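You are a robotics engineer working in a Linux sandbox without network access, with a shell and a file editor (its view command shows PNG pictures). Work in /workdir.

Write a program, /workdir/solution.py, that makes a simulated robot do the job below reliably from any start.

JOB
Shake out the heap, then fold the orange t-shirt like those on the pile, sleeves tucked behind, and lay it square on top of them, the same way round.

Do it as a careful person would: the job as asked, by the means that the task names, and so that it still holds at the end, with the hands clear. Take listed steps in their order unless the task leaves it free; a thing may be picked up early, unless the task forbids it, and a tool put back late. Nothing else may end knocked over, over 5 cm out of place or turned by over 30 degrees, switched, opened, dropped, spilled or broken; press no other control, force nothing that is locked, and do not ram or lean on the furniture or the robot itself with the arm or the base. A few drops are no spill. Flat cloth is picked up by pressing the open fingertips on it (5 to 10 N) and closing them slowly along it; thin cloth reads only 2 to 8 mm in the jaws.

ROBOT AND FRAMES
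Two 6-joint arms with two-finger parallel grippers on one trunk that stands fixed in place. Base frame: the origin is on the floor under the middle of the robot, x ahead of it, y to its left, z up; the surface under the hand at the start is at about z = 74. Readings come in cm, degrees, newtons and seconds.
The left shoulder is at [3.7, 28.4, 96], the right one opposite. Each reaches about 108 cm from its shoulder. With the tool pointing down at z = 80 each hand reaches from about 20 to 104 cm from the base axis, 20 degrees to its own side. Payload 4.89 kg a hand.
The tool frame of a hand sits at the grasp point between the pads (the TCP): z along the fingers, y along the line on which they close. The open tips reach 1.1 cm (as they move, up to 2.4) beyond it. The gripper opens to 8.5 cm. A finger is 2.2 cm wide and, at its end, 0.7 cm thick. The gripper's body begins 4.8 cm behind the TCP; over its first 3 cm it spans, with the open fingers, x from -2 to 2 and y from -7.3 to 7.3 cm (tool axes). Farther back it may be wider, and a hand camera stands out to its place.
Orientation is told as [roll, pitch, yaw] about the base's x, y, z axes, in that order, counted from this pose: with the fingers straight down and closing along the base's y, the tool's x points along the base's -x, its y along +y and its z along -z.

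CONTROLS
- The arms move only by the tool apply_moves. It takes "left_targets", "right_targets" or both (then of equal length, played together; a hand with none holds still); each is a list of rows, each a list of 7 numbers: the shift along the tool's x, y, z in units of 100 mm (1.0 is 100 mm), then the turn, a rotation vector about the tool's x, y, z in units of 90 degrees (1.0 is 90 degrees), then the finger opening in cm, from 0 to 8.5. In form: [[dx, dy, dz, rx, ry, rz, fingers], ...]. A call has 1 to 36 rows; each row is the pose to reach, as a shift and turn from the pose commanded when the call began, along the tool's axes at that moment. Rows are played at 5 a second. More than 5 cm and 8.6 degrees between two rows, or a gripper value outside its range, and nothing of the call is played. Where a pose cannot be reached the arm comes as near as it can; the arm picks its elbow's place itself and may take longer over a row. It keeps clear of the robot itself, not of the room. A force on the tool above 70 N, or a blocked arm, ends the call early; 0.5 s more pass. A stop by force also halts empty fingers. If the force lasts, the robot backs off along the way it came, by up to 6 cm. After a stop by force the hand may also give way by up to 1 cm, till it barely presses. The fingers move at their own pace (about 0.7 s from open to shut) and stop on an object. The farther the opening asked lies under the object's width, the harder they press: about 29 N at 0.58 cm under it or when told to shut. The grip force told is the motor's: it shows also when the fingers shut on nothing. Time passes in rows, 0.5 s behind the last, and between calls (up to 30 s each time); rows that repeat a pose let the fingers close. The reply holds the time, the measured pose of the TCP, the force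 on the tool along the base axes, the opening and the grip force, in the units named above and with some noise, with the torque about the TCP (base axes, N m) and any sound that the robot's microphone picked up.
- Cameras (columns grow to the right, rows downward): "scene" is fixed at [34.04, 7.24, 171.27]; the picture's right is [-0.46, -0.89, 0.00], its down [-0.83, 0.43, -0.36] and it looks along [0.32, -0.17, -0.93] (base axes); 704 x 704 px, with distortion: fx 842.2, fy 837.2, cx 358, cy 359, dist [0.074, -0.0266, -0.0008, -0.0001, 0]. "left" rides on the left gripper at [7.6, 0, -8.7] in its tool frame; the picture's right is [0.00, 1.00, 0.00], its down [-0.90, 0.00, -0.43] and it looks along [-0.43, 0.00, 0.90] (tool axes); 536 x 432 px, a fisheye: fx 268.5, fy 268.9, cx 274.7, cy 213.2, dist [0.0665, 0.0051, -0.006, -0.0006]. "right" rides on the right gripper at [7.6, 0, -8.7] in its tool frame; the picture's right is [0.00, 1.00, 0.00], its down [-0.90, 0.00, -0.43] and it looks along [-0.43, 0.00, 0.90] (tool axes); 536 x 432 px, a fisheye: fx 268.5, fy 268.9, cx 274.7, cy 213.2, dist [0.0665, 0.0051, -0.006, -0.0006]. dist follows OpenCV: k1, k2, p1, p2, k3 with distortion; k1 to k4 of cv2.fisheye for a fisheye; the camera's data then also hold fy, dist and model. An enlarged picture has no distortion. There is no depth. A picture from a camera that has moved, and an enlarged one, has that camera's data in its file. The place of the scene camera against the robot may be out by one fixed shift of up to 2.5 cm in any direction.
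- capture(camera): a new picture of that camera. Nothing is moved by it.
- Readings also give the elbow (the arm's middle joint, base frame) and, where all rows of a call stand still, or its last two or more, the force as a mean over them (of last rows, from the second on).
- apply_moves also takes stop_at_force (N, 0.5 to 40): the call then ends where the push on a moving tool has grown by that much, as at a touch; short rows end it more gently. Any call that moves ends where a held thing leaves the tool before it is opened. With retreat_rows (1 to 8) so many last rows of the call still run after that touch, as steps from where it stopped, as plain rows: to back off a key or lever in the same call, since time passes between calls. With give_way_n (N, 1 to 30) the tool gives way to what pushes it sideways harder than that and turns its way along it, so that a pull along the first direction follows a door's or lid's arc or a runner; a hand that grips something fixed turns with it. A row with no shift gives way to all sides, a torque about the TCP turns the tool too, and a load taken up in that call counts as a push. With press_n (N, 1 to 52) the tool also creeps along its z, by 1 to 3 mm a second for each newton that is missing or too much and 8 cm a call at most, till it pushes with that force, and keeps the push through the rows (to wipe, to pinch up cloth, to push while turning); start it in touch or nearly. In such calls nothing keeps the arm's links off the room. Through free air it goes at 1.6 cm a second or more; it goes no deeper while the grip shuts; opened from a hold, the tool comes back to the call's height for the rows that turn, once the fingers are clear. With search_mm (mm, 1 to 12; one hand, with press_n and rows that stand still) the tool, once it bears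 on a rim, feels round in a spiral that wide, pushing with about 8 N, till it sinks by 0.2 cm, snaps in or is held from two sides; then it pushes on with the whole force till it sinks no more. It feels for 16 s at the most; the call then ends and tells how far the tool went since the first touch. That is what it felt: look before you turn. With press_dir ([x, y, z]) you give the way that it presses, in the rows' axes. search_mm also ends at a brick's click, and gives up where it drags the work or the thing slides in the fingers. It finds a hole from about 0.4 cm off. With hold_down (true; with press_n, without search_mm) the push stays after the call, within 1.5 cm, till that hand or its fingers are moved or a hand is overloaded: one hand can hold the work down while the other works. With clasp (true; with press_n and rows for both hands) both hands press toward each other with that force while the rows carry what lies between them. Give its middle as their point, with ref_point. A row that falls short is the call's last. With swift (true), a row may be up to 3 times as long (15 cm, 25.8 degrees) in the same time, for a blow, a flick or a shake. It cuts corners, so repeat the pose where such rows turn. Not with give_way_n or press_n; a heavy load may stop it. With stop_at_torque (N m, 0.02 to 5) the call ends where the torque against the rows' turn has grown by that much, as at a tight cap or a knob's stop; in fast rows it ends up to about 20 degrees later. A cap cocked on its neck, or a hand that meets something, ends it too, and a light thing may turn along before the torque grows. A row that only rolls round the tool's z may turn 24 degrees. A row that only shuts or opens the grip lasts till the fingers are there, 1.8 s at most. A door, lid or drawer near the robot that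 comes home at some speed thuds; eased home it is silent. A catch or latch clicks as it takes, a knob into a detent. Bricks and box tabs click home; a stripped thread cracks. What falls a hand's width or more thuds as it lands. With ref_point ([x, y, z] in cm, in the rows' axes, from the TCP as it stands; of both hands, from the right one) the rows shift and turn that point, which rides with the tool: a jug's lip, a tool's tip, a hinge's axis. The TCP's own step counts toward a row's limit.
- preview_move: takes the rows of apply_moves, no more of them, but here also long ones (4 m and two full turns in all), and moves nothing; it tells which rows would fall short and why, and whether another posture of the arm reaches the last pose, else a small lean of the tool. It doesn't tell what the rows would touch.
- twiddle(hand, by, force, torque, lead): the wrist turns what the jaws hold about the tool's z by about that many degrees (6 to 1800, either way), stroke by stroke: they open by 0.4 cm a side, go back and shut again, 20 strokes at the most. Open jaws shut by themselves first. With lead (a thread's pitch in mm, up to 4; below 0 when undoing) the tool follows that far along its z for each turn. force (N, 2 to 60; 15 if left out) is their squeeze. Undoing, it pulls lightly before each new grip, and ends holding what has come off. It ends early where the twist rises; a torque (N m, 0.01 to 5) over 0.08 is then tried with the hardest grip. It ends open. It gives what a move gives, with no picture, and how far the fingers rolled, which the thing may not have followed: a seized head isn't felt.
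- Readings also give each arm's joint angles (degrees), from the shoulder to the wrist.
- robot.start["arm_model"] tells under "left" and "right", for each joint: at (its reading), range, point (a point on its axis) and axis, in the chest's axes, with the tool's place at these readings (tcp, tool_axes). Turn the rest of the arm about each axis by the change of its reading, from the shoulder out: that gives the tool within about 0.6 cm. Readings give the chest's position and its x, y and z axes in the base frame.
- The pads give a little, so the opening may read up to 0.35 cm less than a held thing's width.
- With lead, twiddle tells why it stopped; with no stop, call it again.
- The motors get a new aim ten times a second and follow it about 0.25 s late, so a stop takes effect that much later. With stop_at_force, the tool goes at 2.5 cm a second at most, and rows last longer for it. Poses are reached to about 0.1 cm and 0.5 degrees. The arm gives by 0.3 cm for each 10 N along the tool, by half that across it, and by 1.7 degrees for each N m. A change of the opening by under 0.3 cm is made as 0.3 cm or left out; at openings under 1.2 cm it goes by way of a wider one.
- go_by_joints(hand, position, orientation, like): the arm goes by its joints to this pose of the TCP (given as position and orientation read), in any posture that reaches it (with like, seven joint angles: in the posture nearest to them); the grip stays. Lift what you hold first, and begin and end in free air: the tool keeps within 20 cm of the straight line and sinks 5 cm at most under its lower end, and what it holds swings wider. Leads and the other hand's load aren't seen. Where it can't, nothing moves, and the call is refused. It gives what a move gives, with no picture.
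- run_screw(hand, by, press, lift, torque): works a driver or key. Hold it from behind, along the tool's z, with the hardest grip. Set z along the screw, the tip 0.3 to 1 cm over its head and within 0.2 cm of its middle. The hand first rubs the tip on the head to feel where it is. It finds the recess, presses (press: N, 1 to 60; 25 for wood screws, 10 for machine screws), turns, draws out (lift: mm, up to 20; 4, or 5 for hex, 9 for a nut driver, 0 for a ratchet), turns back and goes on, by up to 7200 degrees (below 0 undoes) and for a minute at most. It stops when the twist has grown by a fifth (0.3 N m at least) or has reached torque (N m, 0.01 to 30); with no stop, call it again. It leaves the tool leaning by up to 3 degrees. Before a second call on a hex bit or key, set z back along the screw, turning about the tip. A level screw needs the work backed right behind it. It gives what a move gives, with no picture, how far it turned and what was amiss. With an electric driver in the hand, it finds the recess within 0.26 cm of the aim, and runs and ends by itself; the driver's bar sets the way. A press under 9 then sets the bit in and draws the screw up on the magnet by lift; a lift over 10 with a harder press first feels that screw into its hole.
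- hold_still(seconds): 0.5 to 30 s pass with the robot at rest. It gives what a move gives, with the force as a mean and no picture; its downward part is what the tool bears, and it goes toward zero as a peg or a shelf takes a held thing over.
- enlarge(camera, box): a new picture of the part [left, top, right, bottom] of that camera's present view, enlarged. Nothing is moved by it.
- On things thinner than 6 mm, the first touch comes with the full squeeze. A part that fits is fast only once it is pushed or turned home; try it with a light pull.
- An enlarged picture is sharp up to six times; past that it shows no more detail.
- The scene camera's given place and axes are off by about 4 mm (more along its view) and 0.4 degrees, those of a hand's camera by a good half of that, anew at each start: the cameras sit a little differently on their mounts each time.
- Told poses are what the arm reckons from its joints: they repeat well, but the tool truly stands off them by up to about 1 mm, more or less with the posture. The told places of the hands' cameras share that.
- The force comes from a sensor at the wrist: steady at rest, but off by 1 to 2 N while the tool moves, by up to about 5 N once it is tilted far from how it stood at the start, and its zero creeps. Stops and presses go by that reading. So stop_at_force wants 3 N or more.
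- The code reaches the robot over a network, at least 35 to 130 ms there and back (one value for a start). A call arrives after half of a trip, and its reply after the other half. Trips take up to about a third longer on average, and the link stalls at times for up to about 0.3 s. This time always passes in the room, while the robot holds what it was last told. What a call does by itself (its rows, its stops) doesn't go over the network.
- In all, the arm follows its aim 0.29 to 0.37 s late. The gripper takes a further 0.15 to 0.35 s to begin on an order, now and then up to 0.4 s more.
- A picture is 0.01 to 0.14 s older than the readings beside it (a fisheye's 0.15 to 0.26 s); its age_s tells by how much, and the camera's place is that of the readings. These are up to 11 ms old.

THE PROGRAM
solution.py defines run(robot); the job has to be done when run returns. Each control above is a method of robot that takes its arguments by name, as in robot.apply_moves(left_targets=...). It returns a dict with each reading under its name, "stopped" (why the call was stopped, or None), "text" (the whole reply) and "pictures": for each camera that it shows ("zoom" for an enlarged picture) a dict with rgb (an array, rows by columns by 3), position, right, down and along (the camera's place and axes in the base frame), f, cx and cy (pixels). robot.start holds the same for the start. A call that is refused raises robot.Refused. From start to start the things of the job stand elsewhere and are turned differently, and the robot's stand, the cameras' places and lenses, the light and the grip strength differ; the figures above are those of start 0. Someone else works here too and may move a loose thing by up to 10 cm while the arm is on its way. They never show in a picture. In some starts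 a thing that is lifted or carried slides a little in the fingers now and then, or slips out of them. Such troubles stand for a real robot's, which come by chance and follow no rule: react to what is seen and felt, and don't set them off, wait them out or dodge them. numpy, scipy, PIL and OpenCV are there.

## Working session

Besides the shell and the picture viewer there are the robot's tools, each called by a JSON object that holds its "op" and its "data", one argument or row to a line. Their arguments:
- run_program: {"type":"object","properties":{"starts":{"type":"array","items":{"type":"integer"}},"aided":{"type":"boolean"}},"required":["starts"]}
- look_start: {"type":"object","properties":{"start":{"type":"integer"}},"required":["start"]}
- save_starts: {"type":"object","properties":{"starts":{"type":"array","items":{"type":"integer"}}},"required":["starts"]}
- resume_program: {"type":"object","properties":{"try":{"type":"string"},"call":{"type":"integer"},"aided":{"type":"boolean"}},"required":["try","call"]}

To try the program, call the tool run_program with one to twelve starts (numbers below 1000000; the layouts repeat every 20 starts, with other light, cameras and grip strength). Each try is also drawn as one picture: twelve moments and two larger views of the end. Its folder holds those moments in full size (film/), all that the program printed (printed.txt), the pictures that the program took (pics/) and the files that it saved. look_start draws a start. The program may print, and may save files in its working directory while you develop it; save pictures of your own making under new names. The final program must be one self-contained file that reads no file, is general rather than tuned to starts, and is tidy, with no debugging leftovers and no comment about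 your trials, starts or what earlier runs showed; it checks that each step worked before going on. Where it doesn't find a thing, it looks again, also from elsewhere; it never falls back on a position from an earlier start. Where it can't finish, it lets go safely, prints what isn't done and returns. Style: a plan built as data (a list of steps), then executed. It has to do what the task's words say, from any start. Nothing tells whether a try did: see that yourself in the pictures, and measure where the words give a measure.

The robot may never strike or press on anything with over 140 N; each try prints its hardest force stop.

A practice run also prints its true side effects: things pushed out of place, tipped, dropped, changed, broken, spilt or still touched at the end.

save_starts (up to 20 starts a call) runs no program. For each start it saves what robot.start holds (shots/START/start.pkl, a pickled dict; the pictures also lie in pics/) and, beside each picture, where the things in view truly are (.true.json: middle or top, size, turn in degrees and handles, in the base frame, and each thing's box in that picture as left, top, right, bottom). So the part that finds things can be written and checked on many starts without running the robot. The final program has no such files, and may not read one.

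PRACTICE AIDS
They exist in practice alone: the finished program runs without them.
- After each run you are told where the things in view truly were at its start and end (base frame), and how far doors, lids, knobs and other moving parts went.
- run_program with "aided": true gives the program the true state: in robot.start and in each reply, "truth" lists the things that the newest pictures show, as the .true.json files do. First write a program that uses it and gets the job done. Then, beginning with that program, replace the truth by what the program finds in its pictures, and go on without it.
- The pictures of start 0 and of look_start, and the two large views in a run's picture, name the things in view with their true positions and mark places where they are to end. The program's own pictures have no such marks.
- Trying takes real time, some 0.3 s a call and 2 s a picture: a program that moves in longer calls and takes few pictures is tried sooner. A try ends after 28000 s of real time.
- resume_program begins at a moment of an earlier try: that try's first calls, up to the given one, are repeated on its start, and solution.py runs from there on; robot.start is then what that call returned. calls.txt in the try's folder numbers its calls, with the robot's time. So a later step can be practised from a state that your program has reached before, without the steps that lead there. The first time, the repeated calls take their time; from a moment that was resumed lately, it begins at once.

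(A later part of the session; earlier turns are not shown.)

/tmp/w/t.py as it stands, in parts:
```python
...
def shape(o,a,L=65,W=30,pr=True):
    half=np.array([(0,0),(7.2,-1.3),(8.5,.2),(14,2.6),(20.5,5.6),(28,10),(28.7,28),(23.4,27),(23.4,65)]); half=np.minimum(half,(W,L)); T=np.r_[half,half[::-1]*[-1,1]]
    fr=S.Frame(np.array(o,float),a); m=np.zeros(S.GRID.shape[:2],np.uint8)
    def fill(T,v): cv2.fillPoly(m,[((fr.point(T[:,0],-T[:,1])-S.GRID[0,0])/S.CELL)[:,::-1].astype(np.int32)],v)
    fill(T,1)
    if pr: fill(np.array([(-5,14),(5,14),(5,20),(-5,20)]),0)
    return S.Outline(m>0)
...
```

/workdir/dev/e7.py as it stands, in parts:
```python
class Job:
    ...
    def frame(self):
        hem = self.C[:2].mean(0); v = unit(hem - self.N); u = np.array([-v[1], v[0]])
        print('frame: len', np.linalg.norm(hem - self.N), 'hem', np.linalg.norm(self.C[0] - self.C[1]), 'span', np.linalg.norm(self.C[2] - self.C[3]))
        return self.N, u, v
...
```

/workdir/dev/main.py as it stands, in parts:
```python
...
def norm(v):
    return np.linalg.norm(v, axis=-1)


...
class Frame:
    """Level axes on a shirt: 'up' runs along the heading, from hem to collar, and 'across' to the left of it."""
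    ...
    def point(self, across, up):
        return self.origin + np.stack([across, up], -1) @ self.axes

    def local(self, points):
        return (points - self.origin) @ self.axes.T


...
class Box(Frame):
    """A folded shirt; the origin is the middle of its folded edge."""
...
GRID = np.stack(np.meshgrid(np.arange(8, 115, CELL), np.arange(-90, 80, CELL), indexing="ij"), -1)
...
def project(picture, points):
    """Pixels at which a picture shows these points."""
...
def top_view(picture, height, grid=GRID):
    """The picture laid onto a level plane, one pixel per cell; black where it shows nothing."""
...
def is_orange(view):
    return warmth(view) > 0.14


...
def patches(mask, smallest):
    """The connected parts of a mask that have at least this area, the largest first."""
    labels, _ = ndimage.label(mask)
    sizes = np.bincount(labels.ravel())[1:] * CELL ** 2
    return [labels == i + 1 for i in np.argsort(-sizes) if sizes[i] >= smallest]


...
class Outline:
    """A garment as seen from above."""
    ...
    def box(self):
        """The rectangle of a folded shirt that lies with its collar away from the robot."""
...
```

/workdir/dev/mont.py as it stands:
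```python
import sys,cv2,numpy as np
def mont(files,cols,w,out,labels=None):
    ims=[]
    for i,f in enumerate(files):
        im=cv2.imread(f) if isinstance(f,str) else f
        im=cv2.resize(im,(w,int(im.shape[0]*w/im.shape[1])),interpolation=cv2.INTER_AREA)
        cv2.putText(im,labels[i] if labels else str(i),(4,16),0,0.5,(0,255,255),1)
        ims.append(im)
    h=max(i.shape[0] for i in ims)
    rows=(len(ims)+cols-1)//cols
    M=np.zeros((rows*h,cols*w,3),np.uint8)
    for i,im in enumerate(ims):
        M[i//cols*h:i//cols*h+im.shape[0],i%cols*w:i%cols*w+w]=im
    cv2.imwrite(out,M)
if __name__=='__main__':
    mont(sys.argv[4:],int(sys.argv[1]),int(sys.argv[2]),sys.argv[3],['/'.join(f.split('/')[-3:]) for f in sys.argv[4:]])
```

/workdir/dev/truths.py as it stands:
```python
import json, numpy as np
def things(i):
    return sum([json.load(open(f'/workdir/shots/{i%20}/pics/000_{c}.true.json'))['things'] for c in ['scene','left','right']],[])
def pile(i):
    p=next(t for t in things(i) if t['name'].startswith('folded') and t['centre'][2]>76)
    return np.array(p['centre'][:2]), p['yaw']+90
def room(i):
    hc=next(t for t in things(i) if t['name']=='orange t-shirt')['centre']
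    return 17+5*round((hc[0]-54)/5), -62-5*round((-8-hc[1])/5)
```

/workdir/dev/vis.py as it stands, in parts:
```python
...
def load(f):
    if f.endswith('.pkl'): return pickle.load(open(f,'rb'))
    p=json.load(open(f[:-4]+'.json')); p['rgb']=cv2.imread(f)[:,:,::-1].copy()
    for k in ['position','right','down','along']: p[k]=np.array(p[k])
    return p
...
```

{"op": "run_program", "data": {
  "starts": [0,2,3,4,5,9,12,13,16,17,18,19],
  "aided": true
}}

```text
start 0: the program ran to its end; ended at 224 s after 108 calls; force stops 0; side effects: none; picture: runs/013_start0/film.png
truly, at the start (base frame, cm): orange t-shirt middle [58.2, -6.7, 78.4], its own corners (two of the hem, then the upper outer ends) [[48.8, -7.5, 74.4], [59.2, -4.9, 74.2], [50.2, -19.3, 75.2], [51.3, -0.8, 74.1]], the middle of its top edge [69.1, -9.9, 74.5], 12% lying open; folded orange t-shirt middle [50.4, -45.7, 76.9], turned -88.0 degrees; folded orange t-shirt middle [52.0, -45.1, 74.9], turned -90.0 degrees; white shirt tub middle [88.6, -44.2, 78.2], turned -90.0 degrees
truly, at the end (base frame, cm): orange t-shirt middle [49.7, -45.1, 79.5], its own corners (two of the hem, then the upper outer ends) [[51.5, -43.6, 78.1], [53.0, -47.1, 78.1], [57.2, -49.6, 78.0], [60.1, -37.1, 78.2]], the middle of its top edge [70.5, -46.8, 77.2], 32% lying open

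start 2: the program ran to its end; ended at 288 s after 130 calls; force stops 0; side effects: none; picture: runs/013_start2/film.png
truly, at the start (base frame, cm): orange t-shirt middle [53.2, -14.2, 79.4], its own corners (two of the hem, then the upper outer ends) [[45.0, -10.2, 74.2], [47.5, -12.0, 74.2], [44.4, -19.0, 76.6], [45.5, -18.3, 74.1]], the middle of its top edge [56.2, -15.1, 82.7], 10% lying open; folded orange t-shirt middle [40.8, -44.2, 76.9], turned -95.0 degrees; white shirt tub middle [80.3, -47.9, 78.2], turned -88.0 degrees; folded orange t-shirt middle [42.5, -44.5, 74.9], turned -98.0 degrees
truly, at the end (base frame, cm): orange t-shirt middle [39.0, -43.7, 79.7], its own corners (two of the hem, then the upper outer ends) [[40.3, -43.4, 78.7], [40.2, -44.7, 79.5], [44.7, -51.7, 78.8], [50.5, -37.3, 79.2]], the middle of its top edge [56.6, -48.6, 78.2], 29% lying open

start 3: the program ran to its end; ended at 248 s after 120 calls; force stops 0; side effects: none; picture: runs/013_start3/film.png
truly, at the start (base frame, cm): orange t-shirt middle [63.2, -6.7, 78.4], its own corners (two of the hem, then the upper outer ends) [[53.8, -7.5, 74.4], [64.2, -4.9, 74.2], [55.2, -19.3, 75.2], [56.3, -0.8, 74.1]], the middle of its top edge [74.1, -9.9, 74.5], 12% lying open; folded orange t-shirt middle [57.7, -40.3, 76.9], turned -87.0 degrees; folded orange t-shirt middle [59.2, -39.6, 74.9], turned -90.0 degrees
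truly, at the end (base frame, cm): orange t-shirt middle [57.8, -38.9, 79.4], its own corners (two of the hem, then the upper outer ends) [[63.4, -36.6, 79.1], [53.3, -44.6, 78.1], [68.2, -41.8, 79.2], [71.4, -35.0, 78.0]], the middle of its top edge [77.3, -36.5, 75.7], 32% lying open

start 4: the program ran to its end; ended at 224 s after 108 calls; force stops 0; side effects: none; picture: runs/013_start4/film.png
truly, at the start (base frame, cm): orange t-shirt middle [64.8, -23.8, 79.4], its own corners (two of the hem, then the upper outer ends) [[73.0, -27.7, 74.2], [70.5, -25.9, 74.2], [73.6, -18.9, 76.6], [72.5, -19.7, 74.1]], the middle of its top edge [61.8, -22.8, 82.7], 10% lying open; folded orange t-shirt middle [51.7, -54.5, 76.9], turned -93.0 degrees; folded orange t-shirt middle [53.4, -54.7, 74.9], turned -96.0 degrees
truly, at the end (base frame, cm): orange t-shirt middle [49.0, -53.8, 79.7], its own corners (two of the hem, then the upper outer ends) [[47.6, -54.1, 78.0], [55.7, -53.8, 79.4], [56.0, -57.7, 78.0], [56.5, -48.8, 78.0]], the middle of its top edge [65.9, -56.4, 78.5], 28% lying open

start 5: the program ran to its end; ended at 253 s after 120 calls; force stops 0; side effects: none; picture: runs/013_start5/film.png
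truly, at the start (base frame, cm): orange t-shirt middle [59.8, -13.8, 79.4], its own corners (two of the hem, then the upper outer ends) [[68.0, -17.8, 74.2], [65.5, -16.0, 74.2], [68.6, -9.0, 76.6], [67.5, -9.7, 74.1]], the middle of its top edge [56.8, -12.8, 82.7], 10% lying open; folded orange t-shirt middle [47.6, -44.6, 76.9], turned -75.0 degrees; folded orange t-shirt middle [48.8, -43.5, 74.9], turned -78.0 degrees; white shirt tub middle [87.6, -46.5, 78.2], turned -85.0 degrees
truly, at the end (base frame, cm): orange t-shirt middle [45.5, -44.8, 79.9], its own corners (two of the hem, then the upper outer ends) [[47.8, -39.9, 78.1], [48.9, -46.3, 78.1], [52.1, -47.3, 78.2], [56.0, -39.9, 78.9]], the middle of its top edge [63.7, -38.3, 78.4], 28% lying open

start 9: the program ran to its end; ended at 810 s after 399 calls; force stops 0; side effects: none; picture: runs/013_start9/film.png
truly, at the start (base frame, cm): orange t-shirt middle [54.8, -13.8, 79.4], its own corners (two of the hem, then the upper outer ends) [[63.0, -17.7, 74.2], [60.5, -15.9, 74.2], [63.6, -8.9, 76.6], [62.5, -9.7, 74.1]], the middle of its top edge [51.8, -12.8, 82.7], 10% lying open; folded orange t-shirt middle [41.1, -46.8, 76.9], turned -90.0 degrees; folded orange t-shirt middle [42.8, -46.4, 74.9], turned -93.0 degrees; white shirt tub middle [80.8, -49.4, 78.2], turned -82.0 degrees
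truly, at the end (base frame, cm): orange t-shirt middle [38.6, -46.4, 79.9], its own corners (two of the hem, then the upper outer ends) [[42.9, -42.5, 78.1], [40.2, -46.3, 78.1], [48.5, -43.7, 78.9], [46.0, -47.5, 79.4]], the middle of its top edge [57.5, -44.4, 78.1], 26% lying open

start 12: the program ran to its end; ended at 317 s after 142 calls; force stops 0; side effects: none; picture: runs/013_start12/film.png
truly, at the start (base frame, cm): orange t-shirt middle [58.3, -19.2, 79.4], its own corners (two of the hem, then the upper outer ends) [[50.0, -15.2, 74.2], [52.5, -17.0, 74.2], [49.4, -24.0, 76.6], [50.5, -23.3, 74.1]], the middle of its top edge [61.2, -20.1, 82.7], 10% lying open; folded orange t-shirt middle [45.6, -52.0, 76.9], turned -98.0 degrees; folded orange t-shirt middle [47.2, -52.0, 74.9], turned -101.0 degrees
truly, at the end (base frame, cm): orange t-shirt middle [45.0, -51.0, 79.6], its own corners (two of the hem, then the upper outer ends) [[48.8, -49.5, 78.1], [50.3, -55.5, 78.0], [52.7, -59.6, 78.0], [53.6, -46.1, 78.0]], the middle of its top edge [63.9, -49.6, 78.9], 30% lying open

start 13: the program ran to its end; ended at 253 s after 120 calls; force stops 0; side effects: none; picture: runs/013_start13/film.png
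truly, at the start (base frame, cm): orange t-shirt middle [53.2, -6.7, 78.4], its own corners (two of the hem, then the upper outer ends) [[43.8, -7.6, 74.4], [54.2, -4.9, 74.2], [45.1, -19.3, 75.2], [46.3, -0.8, 74.1]], the middle of its top edge [64.1, -9.9, 74.5], 12% lying open; folded orange t-shirt middle [41.2, -43.3, 76.9], turned -89.0 degrees; folded orange t-shirt middle [42.9, -42.8, 74.9], turned -91.0 degrees; white shirt tub middle [82.9, -43.9, 78.2], turned -84.0 degrees
truly, at the end (base frame, cm): orange t-shirt middle [38.1, -43.1, 80.1], its own corners (two of the hem, then the upper outer ends) [[37.8, -39.6, 79.0], [36.0, -45.5, 78.1], [47.8, -46.7, 79.8], [46.9, -43.9, 79.4]], the middle of its top edge [57.4, -41.3, 78.1], 24% lying open

start 16: the program ran to its end; ended at 316 s after 143 calls; force stops 0; side effects: none; picture: runs/013_start16/film.png
truly, at the start (base frame, cm): orange t-shirt middle [53.3, -24.2, 79.4], its own corners (two of the hem, then the upper outer ends) [[45.0, -20.2, 74.2], [47.5, -22.0, 74.2], [44.4, -29.0, 76.6], [45.5, -28.3, 74.1]], the middle of its top edge [56.2, -25.1, 82.7], 10% lying open; folded orange t-shirt middle [44.2, -58.3, 76.9], turned -94.0 degrees; folded orange t-shirt middle [45.8, -58.4, 74.9], turned -96.0 degrees
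truly, at the end (base frame, cm): orange t-shirt middle [42.3, -56.4, 79.6], its own corners (two of the hem, then the upper outer ends) [[47.7, -55.5, 78.1], [37.0, -61.6, 78.1], [49.7, -61.8, 78.2], [50.8, -49.8, 78.0]], the middle of its top edge [61.1, -60.6, 78.1], 30% lying open

start 17: the program ran to its end; ended at 254 s after 120 calls; force stops 0; side effects: none; picture: runs/013_start17/film.png
truly, at the start (base frame, cm): orange t-shirt middle [59.8, -8.8, 79.4], its own corners (two of the hem, then the upper outer ends) [[68.0, -12.7, 74.2], [65.5, -10.9, 74.2], [68.6, -3.9, 76.6], [67.5, -4.7, 74.1]], the middle of its top edge [56.8, -7.8, 82.7], 10% lying open; folded orange t-shirt middle [53.4, -43.4, 76.9], turned -91.0 degrees; folded orange t-shirt middle [55.1, -43.2, 74.9], turned -93.0 degrees
truly, at the end (base frame, cm): orange t-shirt middle [50.7, -43.7, 80.0], its own corners (two of the hem, then the upper outer ends) [[51.2, -44.6, 78.1], [51.6, -47.3, 78.1], [62.4, -43.0, 78.3], [59.9, -43.0, 78.8]], the middle of its top edge [69.7, -42.5, 79.1], 27% lying open

start 18: the program ran to its end; ended at 260 s after 120 calls; force stops 0; side effects: none; picture: runs/013_start18/film.png
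truly, at the start (base frame, cm): orange t-shirt middle [64.9, -21.2, 78.4], its own corners (two of the hem, then the upper outer ends) [[74.2, -20.4, 74.4], [63.8, -23.1, 74.2], [72.9, -8.7, 75.2], [71.7, -27.2, 74.1]], the middle of its top edge [53.9, -18.1, 74.5], 12% lying open; folded orange t-shirt middle [53.3, -51.6, 76.9], turned -99.0 degrees; folded orange t-shirt middle [54.8, -51.5, 74.9], turned -102.0 degrees
truly, at the end (base frame, cm): orange t-shirt middle [50.9, -52.0, 79.9], its own corners (two of the hem, then the upper outer ends) [[51.7, -50.5, 78.6], [55.1, -55.5, 78.1], [60.3, -57.9, 78.2], [57.5, -47.9, 78.0]], the middle of its top edge [69.3, -56.2, 80.5], 26% lying open

start 19: the program ran to its end; ended at 273 s after 121 calls; force stops 0; side effects: none; picture: runs/013_start19/film.png
truly, at the start (base frame, cm): orange t-shirt middle [53.2, -21.7, 78.4], its own corners (two of the hem, then the upper outer ends) [[43.8, -22.5, 74.4], [54.3, -19.9, 74.2], [45.2, -34.3, 75.2], [46.3, -15.8, 74.1]], the middle of its top edge [64.1, -24.9, 74.5], 12% lying open; folded orange t-shirt middle [43.8, -59.8, 76.9], turned -88.0 degrees; folded orange t-shirt middle [45.4, -59.2, 74.9], turned -90.0 degrees; white shirt tub middle [83.6, -57.9, 78.2], turned -94.0 degrees
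truly, at the end (base frame, cm): orange t-shirt middle [41.7, -58.8, 79.8], its own corners (two of the hem, then the upper outer ends) [[47.8, -57.4, 78.4], [46.0, -63.0, 79.2], [46.0, -64.0, 78.0], [50.1, -51.2, 78.0]], the middle of its top edge [58.3, -57.4, 78.1], 27% lying open
```

```bash
cd /workdir; for s in 0 2 3 4 5 9 12 13 16 17 18 19; do echo == $s; grep -E 'Could|FLAW|TURN|Not done|While|folded on|out of reach' runs/013_start$s/printed.txt | cut -c1-200 | head -12; done; ls runs/013_start0 runs/013_start0/film | head -60; cat /tmp/w/zoom.py
```

```text
== 0
The shirt lies folded on the pile.
== 2
TURN ROUND
The shirt lies folded on the pile.
== 3
The shirt lies folded on the pile.
== 4
The shirt lies folded on the pile.
== 5
The shirt lies folded on the pile.
== 9
Could not open the shirt until its hem is free: the hem does not come free
   #85 rows 7 t 193.4 +2.1 real 1 L [41.9, 18.1, 150.0] [0, -8, 0] o4.53 F[-0.3, -0.5, -0.2] R [42.1, -17.9, 149.9] [0, -8, 0] o4.53 F[-0.5, 0.5, 0.8]   left hand out of reach, approached as far as th
   #86 rows 2 t 194.3 +0.9 real 1 L [41.9, 18.1, 150.1] [0, -8, 0] o4.53 F[-0.3, -1.1, -0.2] R [42.1, -17.9, 149.9] [0, -8, 0] o4.53 F[-0.6, 0.8, 0.7]   left hand out of reach, approached as far as th
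   #87 rows 2 t 195.3 +1.0 real 1 L [41.8, 18.1, 150.2] [0, -8, 0] o4.53 F[-0.3, -1.0, 0.3] R [42.0, -18.0, 150.0] [0, -8, 0] o4.53 F[-0.6, 0.5, 0.4]   left hand out of reach, approached as far as the
   #88 rows 2 t 196.3 +1.0 real 1 L [41.8, 18.1, 150.2] [0, -8, 0] o4.53 F[-0.1, -1.0, -0.3] R [41.9, -18.0, 150.1] [0, -8, 0] o4.53 F[-0.5, 1.0, 0.0]   left hand out of reach, approached as far as th
   #89 rows 2 t 197.2 +0.9 real 1 L [41.8, 18.1, 150.2] [0, -8, 0] o4.53 F[0.0, -0.8, -0.2] R [42.0, -18.0, 150.1] [0, -8, 0] o4.53 F[-0.1, 0.7, 0.0]   left hand out of reach, approached as far as the
   #90 rows 2 t 198.2 +1.0 real 1 L [41.8, 18.1, 150.3] [0, -8, 0] o4.53 F[-0.1, -0.3, -0.1] R [42.0, -18.0, 150.1] [0, -8, 0] o4.53 F[0.1, 0.2, -0.3]   left hand out of reach, approached as far as th
   #91 rows 2 t 199.2 +1.0 real 2 L [41.8, 18.2, 150.3] [0, -9, 0] o4.53 F[-0.2, -1.1, 0.1] R [41.9, -18.0, 150.2] [0, -8, 0] o4.53 F[-0.3, 0.8, -0.1]   left hand out of reach, approached as far as th
   #92 rows 2 t 200.1 +0.9 real 1 L [41.7, 18.2, 150.4] [0, -9, 0] o4.53 F[-0.2, -0.9, -0.3] R [41.9, -18.0, 150.2] [0, -8, 0] o4.53 F[-0.2, 0.3, 0.0]   left hand out of reach, approached as far as th
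   #93 rows 2 t 201.1 +1.0 real 1 L [41.7, 18.2, 150.4] [0, -9, 0] o4.53 F[-0.1, -0.6, -0.3] R [41.9, -18.0, 150.3] [0, -9, 0] o4.53 F[-0.3, 0.6, -0.5]   left hand out of reach, approached as far as t
   #94 rows 2 t 202.1 +1.0 real 1 L [41.7, 18.2, 150.5] [0, -9, 0] o4.53 F[-0.4, -0.7, -0.3] R [41.9, -18.0, 150.3] [0, -9, 0] o4.53 F[-0.4, 1.0, -0.2]   left hand out of reach, approached as far as t
   #95 rows 2 t 203.0 +0.9 real 1 L [41.7, 18.2, 150.5] [0, -9, 0] o4.53 F[-0.6, -0.6, -0.5] R [41.8, -18.0, 150.4] [0, -9, 0] o4.53 F[-0.4, 0.7, 0.0]   left hand out of reach, approached as far as th
== 12
TURN ROUND
The shirt lies folded on the pile.
== 13
The shirt lies folded on the pile.
== 16
TURN ROUND
The shirt lies folded on the pile.
== 17
The shirt lies folded on the pile.
== 18
The shirt lies folded on the pile.
== 19
The shirt lies folded on the pile.
runs/013_start0:
calls.txt
film
film.png
look01_shakeout.pkl
look02_shakeout.pkl
look03_shakeout.pkl
look04_openup.pkl
look05_layflat.pkl
look06_foldlowerhalf.pkl
look07_tucksideleft.pkl
look08_tucksideright.pkl
look09_layonpile.pkl
look10_final.pkl
pics
printed.txt
solution.py

runs/013_start0/film:
00_0s.png
01_14s.png
02_39s.png
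03_53s.png
04_66s.png
05_85s.png
06_101s.png
07_128s.png
08_144s.png
09_164s.png
10_196s.png
11_224s.png
import sys, glob, pickle, os
sys.path.insert(0,'/workdir/dev')
import numpy as np, cv2
from core import *
from mont import mont
def fine(pic, c, half, z=74.6, res=0.1, grid=True):
    hx,hy=half if hasattr(half,'__len__') else (half,half)
    xs=np.arange(c[0]+hx,c[0]-hx,-res); ys=np.arange(c[1]+hy,c[1]-hy,-res)
    G=np.stack(np.meshgrid(xs,ys,indexing='ij'),-1)
    px=project(pic,np.dstack([G,np.full(G.shape[:2],z)])).astype(np.float32)
    im=cv2.remap(pic['rgb'],px[...,0],px[...,1],cv2.INTER_CUBIC)[...,::-1].copy()
    im=np.clip(im*1.35,0,255).astype(np.uint8)
    if grid:
        for x in range(0,120,5):
            r=int((xs[0]-x)/res)
            if 0<=r<len(xs):
                cv2.line(im,(0,r),(8,r),(255,255,255),1)
                if x%10==0: cv2.putText(im,str(x),(10,r+4),0,0.4,(255,255,255),1)
        for y in range(-90,80,5):
            q=int((ys[0]-y)/res)
            if 0<=q<len(ys):
                cv2.line(im,(q,len(xs)-8),(q,len(xs)),(255,255,255),1)
                if y%10==0: cv2.putText(im,str(y),(q-10,len(xs)-11),0,0.4,(255,255,255),1)
    return im
def centre(pic,z=74.6):
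    h,w=pic['rgb'].shape[:2]
    d=np.array(pic['along'])+(w/2-pic['cx'])/pic['f']*np.array(pic['right'])+(h/2-pic['cy'])/pic['f']*np.array(pic['down'])
    p=np.array(pic['position']); return (p+d*(z-p[2])/d[2])[:2]
if __name__=='__main__':
    fs=[]
    for p in sys.argv[5:]: fs+=sorted(glob.glob(p))
    ims=[];labs=[]
    for f in fs:
        d=pickle.load(open(f,'rb')); pic=d['pics']['zoom']
        z=79 if ('final' in f or 'pile' in f) and '005' not in f and 'table' not in f else 75.2; ims.append(fine(pic,centre(pic,z)+[3,0],eval(sys.argv[3]),z)); labs.append(f.split('/')[-2]+' '+os.path.basename(f)[4:-4])
    mont(ims,int(sys.argv[1]),int(sys.argv[2]),sys.argv[4],labs)
```

View /workdir/runs/013_start0/film.png

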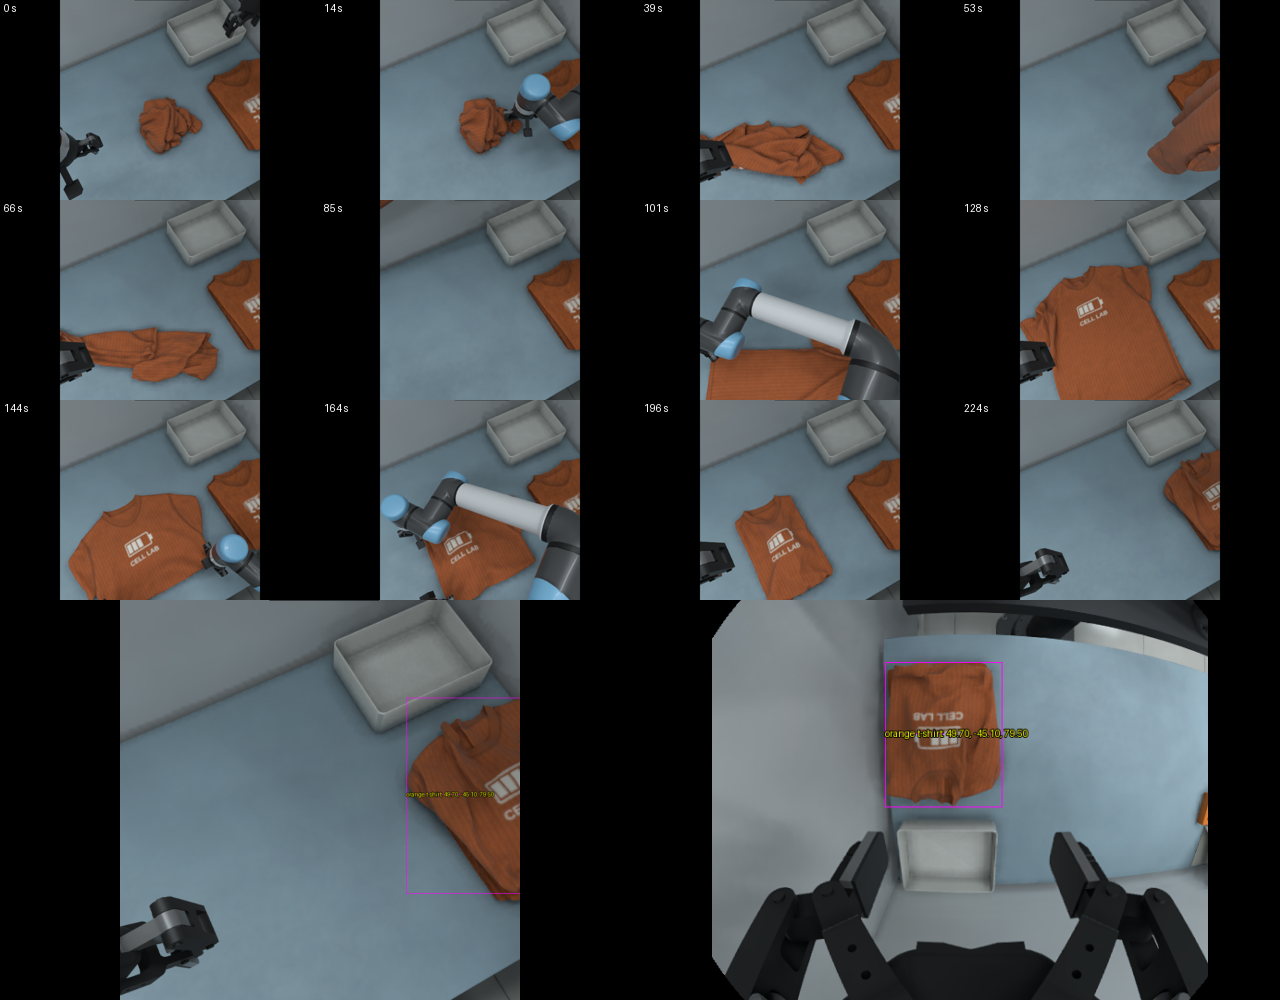

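```bash
mkdir -p /tmp/w; cat > /tmp/w/fin.py <<'EOF'
"""usage: fin.py cols width out globs : final/packet views in the true pile frame"""
import sys, glob, pickle, os, re
sys.path.insert(0,'/workdir/dev')
import numpy as np, cv2
from main import *
from mont import mont
import truths
def view(pic, frame, z, half=(22,26), res=0.1):
    us=np.arange(half[0],-half[0],-res); vs=np.arange(half[1],-half[1],-res)
    U,V=np.meshgrid(us,vs)
    G=frame.point(U,V)
    px=project(pic,np.dstack([G,np.full(G.shape[:2],z)])).astype(np.float32)
    im=cv2.remap(pic['rgb'],px[...,0],px[...,1],cv2.INTER_CUBIC)[...,::-1].copy()
    g=150/np.median(im[200:320,150:290,2])
    im=np.clip(im*g*1.25,0,255).astype(np.uint8)
    def P(p):
        l=frame.local(np.asarray(p)); return np.stack([(half[0]-l[...,0])/res,(half[1]-l[...,1])/res],-1).astype(np.int32)
    return im,P
def outline_table(d,th=1.6):
    pic=d['pics']['zoom']; room=d['room']
    m=is_orange(top_view(pic,74+th/2))&(GRID[...,1]>room['right']-1)&(GRID[...,1]<room['left'])
    return Outline(patches(m,50)[0])
if __name__=='__main__':
    fs=[]
    for p in sys.argv[4:]: fs+=sorted(glob.glob(p),key=lambda f:(f.split('/')[-2][:3],int(re.search(r'start(\d+)',f)[1]),f))
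    ims=[];labs=[]
    for f in fs:
        d=pickle.load(open(f,'rb')); pic=d['pics']['zoom']; s=int(re.search(r'start(\d+)',f)[1])
        if 'final' in f:
            c,h=truths.pile(s); pb=Box(**d['pile'])
            if norm(pb.middle-c)>2.5: c,h=pb.middle+(0.4,-0.4),pb.heading+2
            fr=Frame(c,h); im,P=view(pic,fr,78.8)
        else:
            b=outline_table(d).box(); fr=Frame(b.middle,b.heading); im,P=view(pic,fr,74.8)
        cs=fr.point(np.array([1,-1,-1,1])*14.3,np.array([-1,-1,1,1])*18.6)
        cv2.polylines(im,[P(cs)],True,(0,255,0),1)
        ims.append(im); labs.append(f.split('/')[-2]+' '+os.path.basename(f)[4:-4])
    mont(ims,int(sys.argv[1]),int(sys.argv[2]),sys.argv[3],labs)
EOF
cd /workdir; python3 /tmp/w/fin.py 4 400 /tmp/w/a.png 'runs/013_*/look*final.pkl'; python3 /tmp/w/fin.py 4 400 /tmp/w/b.png 'runs/013_*/look*layonpile.pkl'
```

```text
(no output)
```

View /tmp/w/a.png

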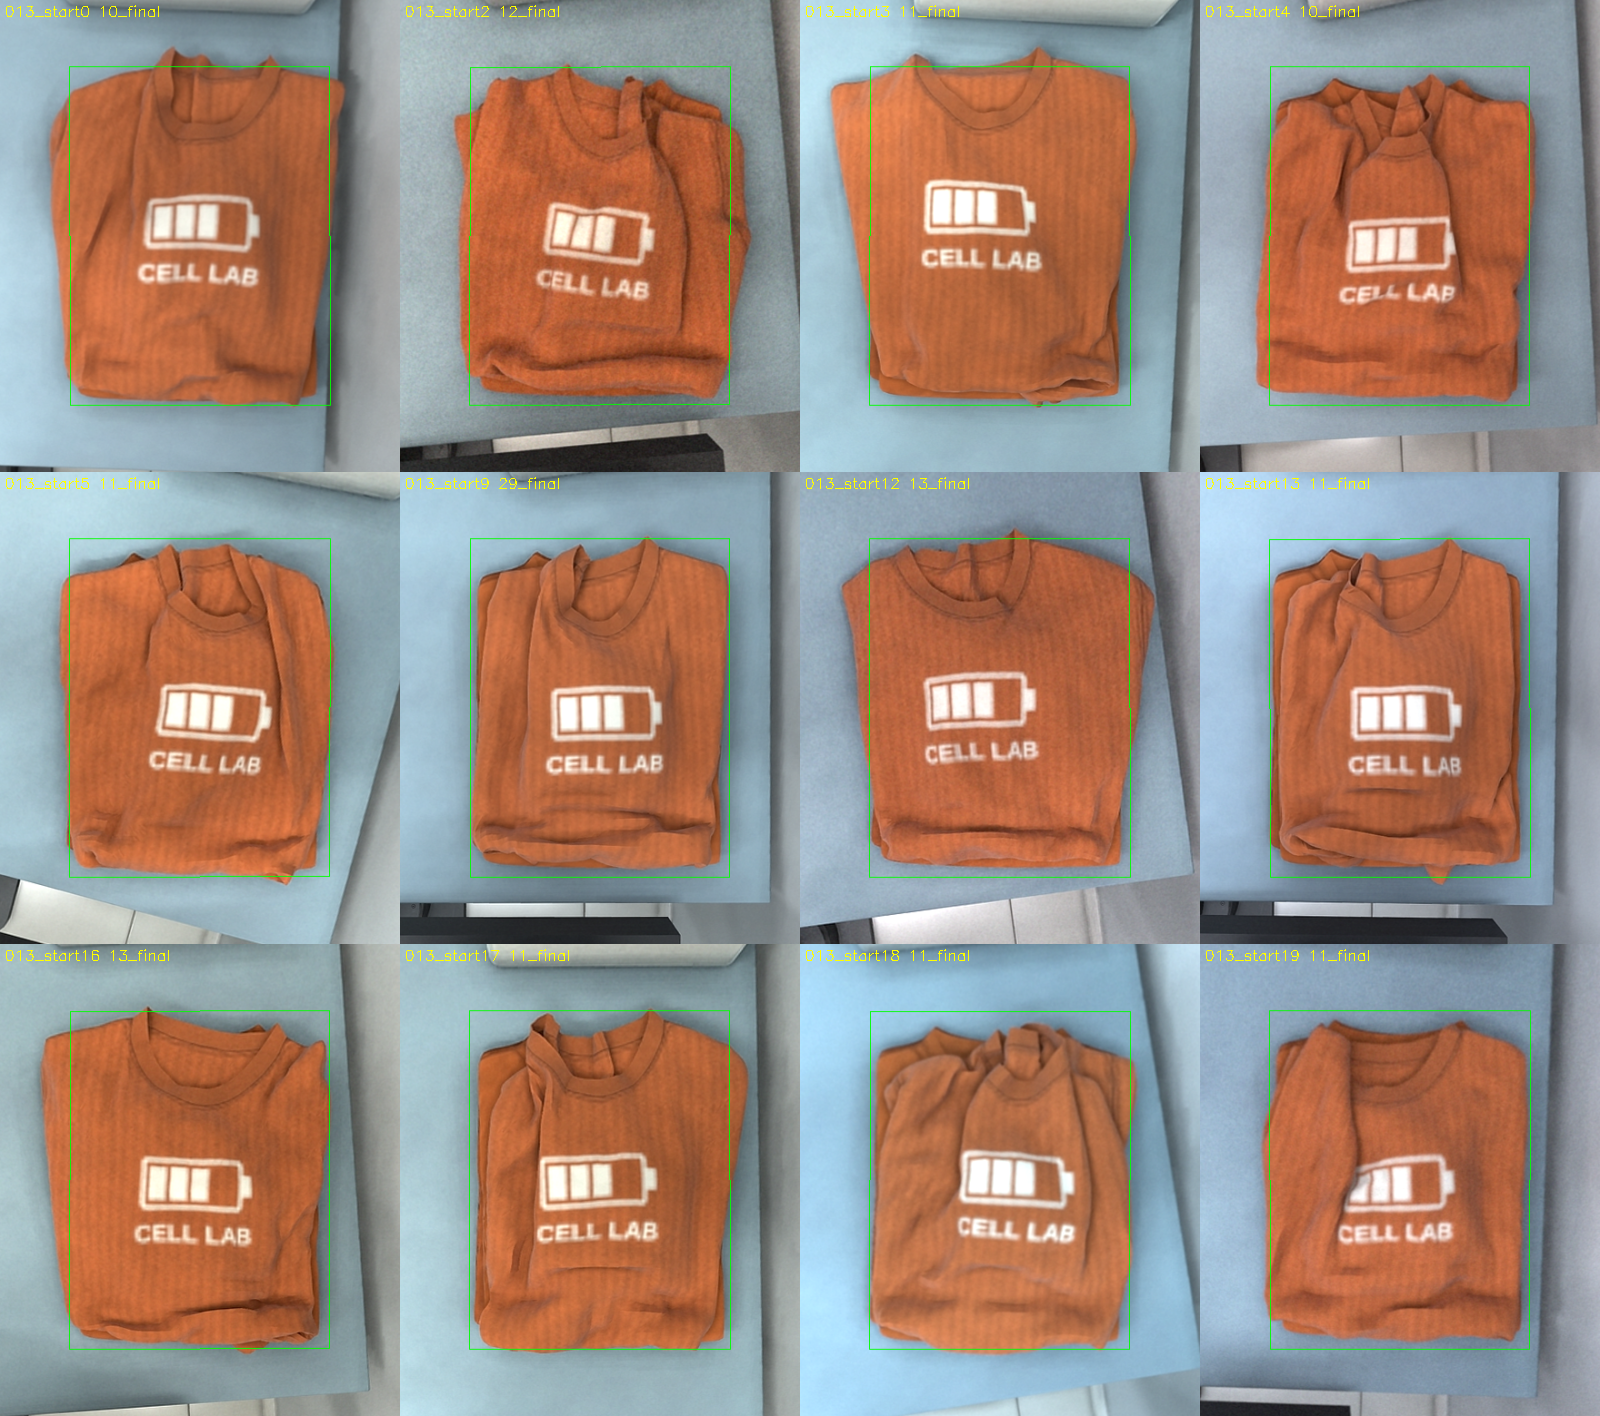

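View /tmp/w/b.png

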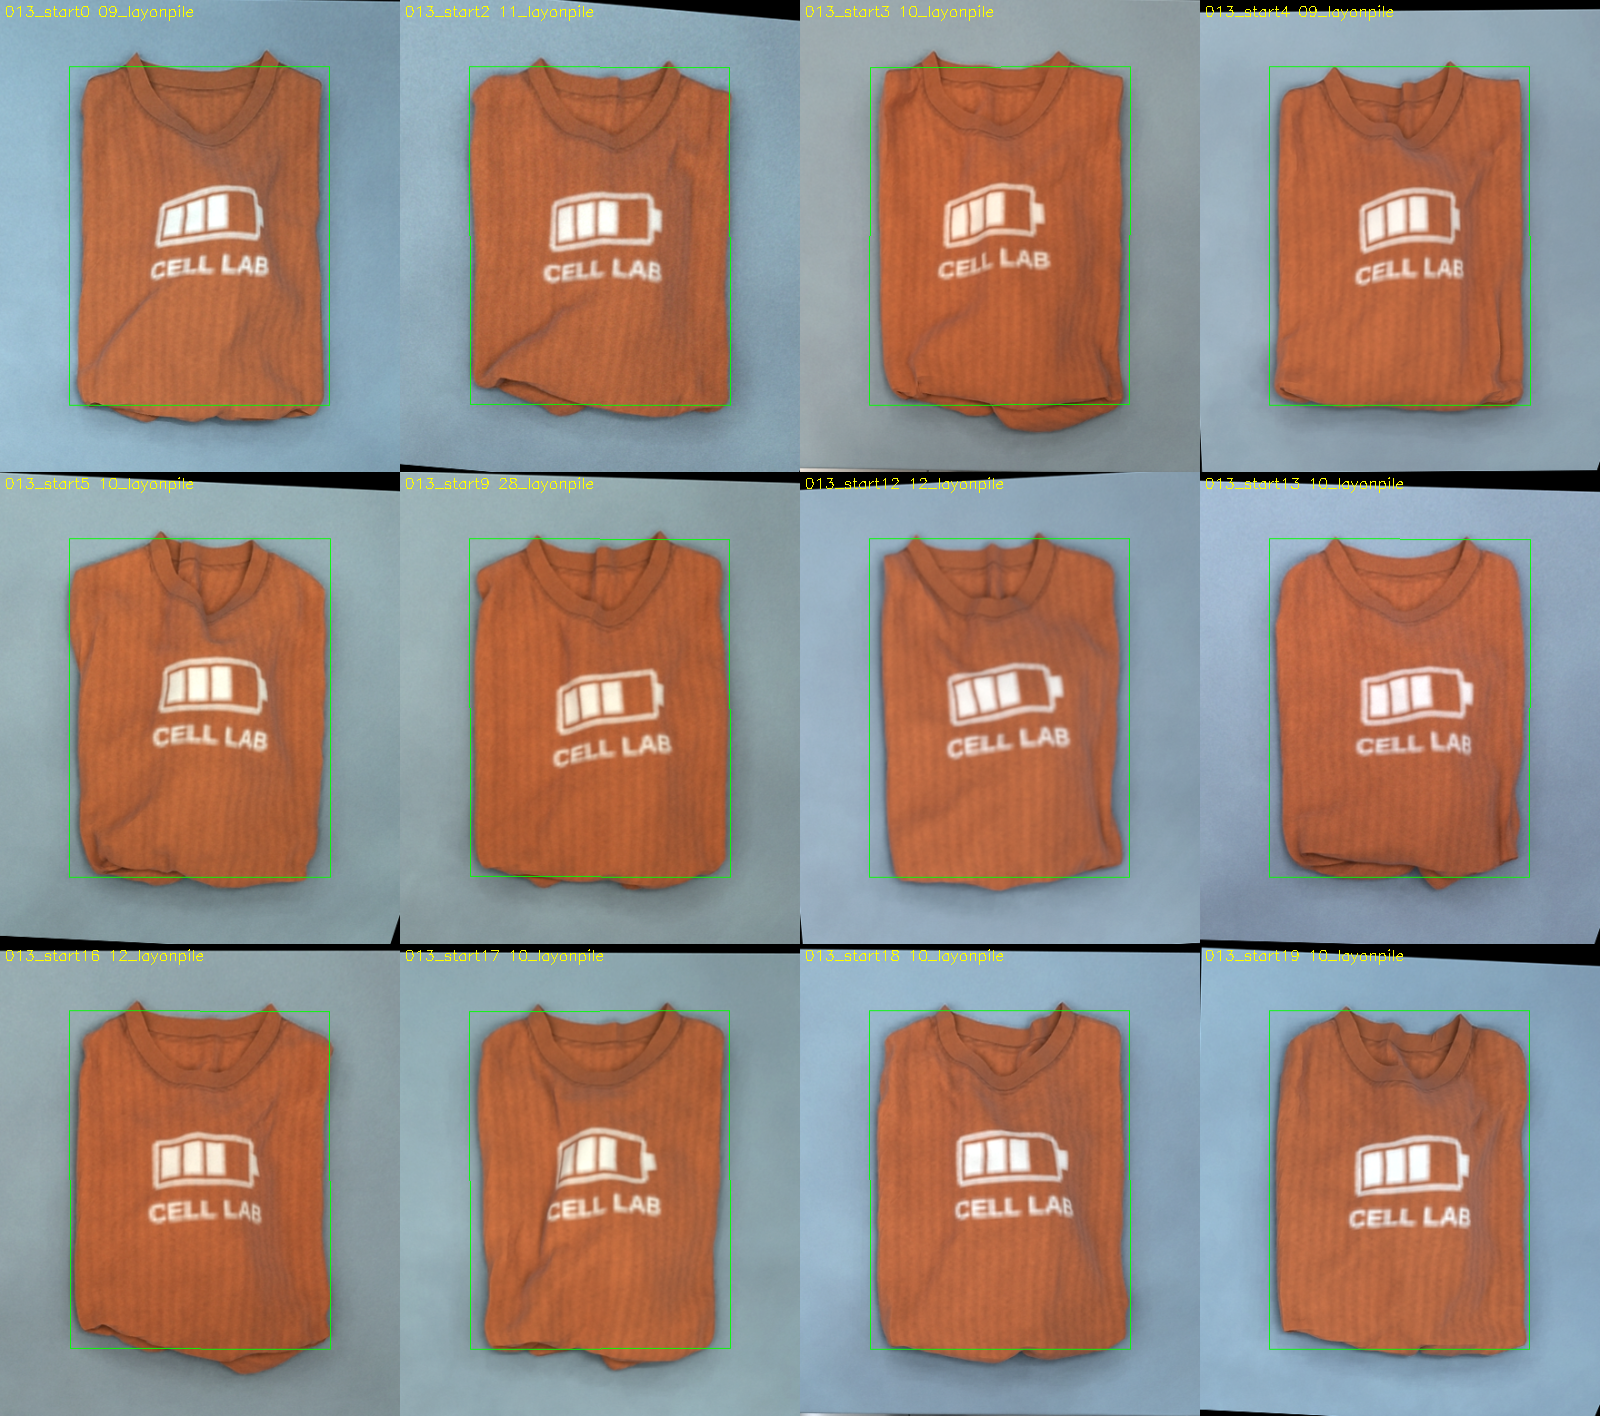

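```bash
cat > /tmp/w/corners.py <<'EOF'
import sys, glob, pickle, os, re
sys.path.insert(0,'/workdir/dev'); sys.path.insert(0,'/tmp/w')
import numpy as np
from main import *
from fin import outline_table
import truths
np.set_printoptions(precision=1,suppress=True,linewidth=200)
fs=[]
for p in sys.argv[1:]: fs+=glob.glob(p)
for f in sorted(fs,key=lambda f:(f.split('/')[-2][:3],int(re.search(r'start(\d+)',f)[1]),f)):
    d=pickle.load(open(f,'rb')); s=int(re.search(r'start(\d+)',f)[1])
    t=next(t for t in d['truth'] if t['name']=='orange t-shirt')
    h=truths.pile(s)[1] if 'final' in f else 0
    fr=Frame(np.array(t['neck'][:2]),h)
    c=np.array(t['own_corners'])
    print(f.split('/')[-2],os.path.basename(f)[4:-4].ljust(18),*[fr.local(p[:2]) for p in c],'top',t['top_z'],t.get('size'))
EOF
cd /workdir; python3 /tmp/w/corners.py runs/013_start{0,3,12,16,4}/look*{layflat,foldlow,layonpile,final}*.pkl; python3 - <<'EOF'
import pickle
d=pickle.load(open('/workdir/runs/013_start3/look11_final.pkl','rb'))
for t in d['truth']: print(t)
EOF
ls runs | tail -30 | tr '\n' ' '; ls runs/009_start0 runs/010* runs/011* runs/012*; which gcc g++ cc clang; python3 -c "import numba" ; python3 -c "import mujoco"
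```

```text
013_start0 05_layflat         [ 26.4 -59.7] [-14.6 -58.3] [-25.8  -9.9] [29.4 -8.1] top 77.8 None
013_start0 06_foldlowerhalf   [ 22.3 -15.5] [-19.7 -16.5] [-26.  -12.5] [ 24.  -17.1] top 77.0 None
013_start0 09_layonpile       [  5.2 -24.9] [ -4.2 -19.5] [ -2.6 -13.6] [  0.5 -14.1] top 80.5 None
013_start0 10_final           [  3.9 -18.9] [  0.3 -17.5] [ -2.3 -13.4] [ 10.1 -10.1] top 83.3 None
013_start3 06_layflat         [ 28.1 -57.8] [-17.1 -57.7] [-19.3 -10.5] [ 34.8 -10.1] top 76.7 None
013_start3 07_foldlowerhalf   [ 24.6 -11.9] [-20.7 -14. ] [-21.4  -9.1] [ 26.5 -15.1] top 77.0 None
013_start3 10_layonpile       [  5.8 -24.9] [ -9.7 -34.9] [  2.  -14.4] [ -2.1 -13.4] top 81.0 None
013_start3 11_final           [  0.6 -13.9] [ -6.8 -24.4] [-4.8 -9.4] [ 1.8 -5.8] top 83.0 None
013_start4 05_layflat         [ 23.5 -58.6] [-16.6 -56.7] [-19.9  -9.1] [ 27.1 -12.8] top 77.8 None
013_start4 06_foldlowerhalf   [ 19.7 -13.6] [-21.2 -14.2] [-22.8  -8.8] [ 24.  -11.7] top 77.9 None
013_start4 09_layonpile       [  3.3 -23.6] [  1.  -15.5] [ -2.6 -10.9] [  1.7 -13.4] top 80.4 None
013_start4 10_final           [  1.3 -18.4] [  2.1 -10.3] [-1.8 -9.8] [ 7.1 -9.8] top 83.7 None
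013_start12 06_layflat         [-29.7 -59.6] [ 13.5 -58.5] [ 22.8 -18.2] [-34.5  -9. ] top 78.5 None
013_start12 07_layflat         [ 15.5 -26.3] [14.6 18.5] [10.8 19.2] [ -7.4 -25.3] top 78.5 None
013_start12 08_layflat         [ 28.7 -53.2] [-15.5 -54.6] [-23.  -22.3] [26.9 -7.2] top 78.9 None
013_start12 09_foldlowerhalf   [ 21.4 -13.9] [-21.8 -11.9] [-28.3 -11.1] [25.6 -9.5] top 77.8 None
013_start12 12_layonpile       [  0.2 -19.8] [ -9.8 -17.6] [ -3.5 -11.1] [  1.5 -12.1] top 81.2 None
013_start12 13_final           [ -2. -15.] [ -7.7 -12.6] [-11.5  -9.7] [  2.  -10.7] top 83.7 None
013_start16 06_layflat         [-25.3 -59.8] [ 18.9 -61.1] [ 25.3 -11.4] [-33.3 -12. ] top 77.1 None
013_start16 07_layflat         [  8.3 -31.1] [10.  12.7] [-11.2  10.1] [ -7.9 -30.9] top 80.0 None
013_start16 08_layflat         [ 27.5 -58.2] [-15.1 -55.5] [-23.1 -17.7] [34.4 -7.8] top 78.3 None
013_start16 09_foldlowerhalf   [ 22.5 -12.6] [-19.6 -13.7] [-24.8  -9.9] [ 26.2 -14.6] top 77.2 None
013_start16 12_layonpile       [  5.7 -17.2] [ -6.2 -30.5] [ -3.1 -12. ] [  6.1 -14. ] top 80.3 None
013_start16 13_final           [  4.2 -13.7] [ -2.7 -24. ] [ -2.  -11.3] [ 10.1 -11. ] top 83.0 None
{'name': 'orange t-shirt', 'centre': [57.8, -38.9, 79.4], 'corners': [[42.1, -28.4, 79.9], [42.2, -53.2, 79.9], [76.1, -53.7, 77.9], [74.1, -20.3, 74.9]], 'top_z': 83.0, 'own_corners': [[63.4, -36.6, 79.1], [53.3, -44.6, 78.1], [68.2, -41.8, 79.2], [71.4, -35.0, 78.0]], 'lies_open': 0.32, 'neck': [77.3, -36.5, 75.7]}
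005_start1 005_start16 005_start19 005_start2 005_start3 005_start4 005_start5 005_start6 005_start7 005_start8 005_start9 006_start0 007_start8 008_start0 009_start0 010_start0 011_start0 012_start0 013_start0 013_start12 013_start13 013_start16 013_start17 013_start18 013_start19 013_start2 013_start3 013_start4 013_start5 013_start9 runs/009_start0:
calls.txt
film
film.png
look01_final.pkl
pics
printed.txt
solution.py

runs/010_start0:
calls.txt
film
film.png
look01_final.pkl
pics
printed.txt
solution.py

runs/011_start0:
calls.txt
film
film.png
look01_final.pkl
pics
printed.txt
solution.py

runs/012_start0:
calls.txt
film
film.png
look01_tablefinal.pkl
pics
printed.txt
solution.pywhich: no gcc in (/usr/local/sbin:/usr/local/bin:/usr/sbin:/usr/bin:/sbin:/bin)
which: no g++ in (/usr/local/sbin:/usr/local/bin:/usr/sbin:/usr/bin:/sbin:/bin)
which: no cc in (/usr/local/sbin:/usr/local/bin:/usr/sbin:/usr/bin:/sbin:/bin)
which: no clang in (/usr/local/sbin:/usr/local/bin:/usr/sbin:/usr/bin:/sbin:/bin)
Traceback (most recent call last):
  File "<string>", line 1, in <module>
    import numba
ModuleNotFoundError: No module named 'numba'
```

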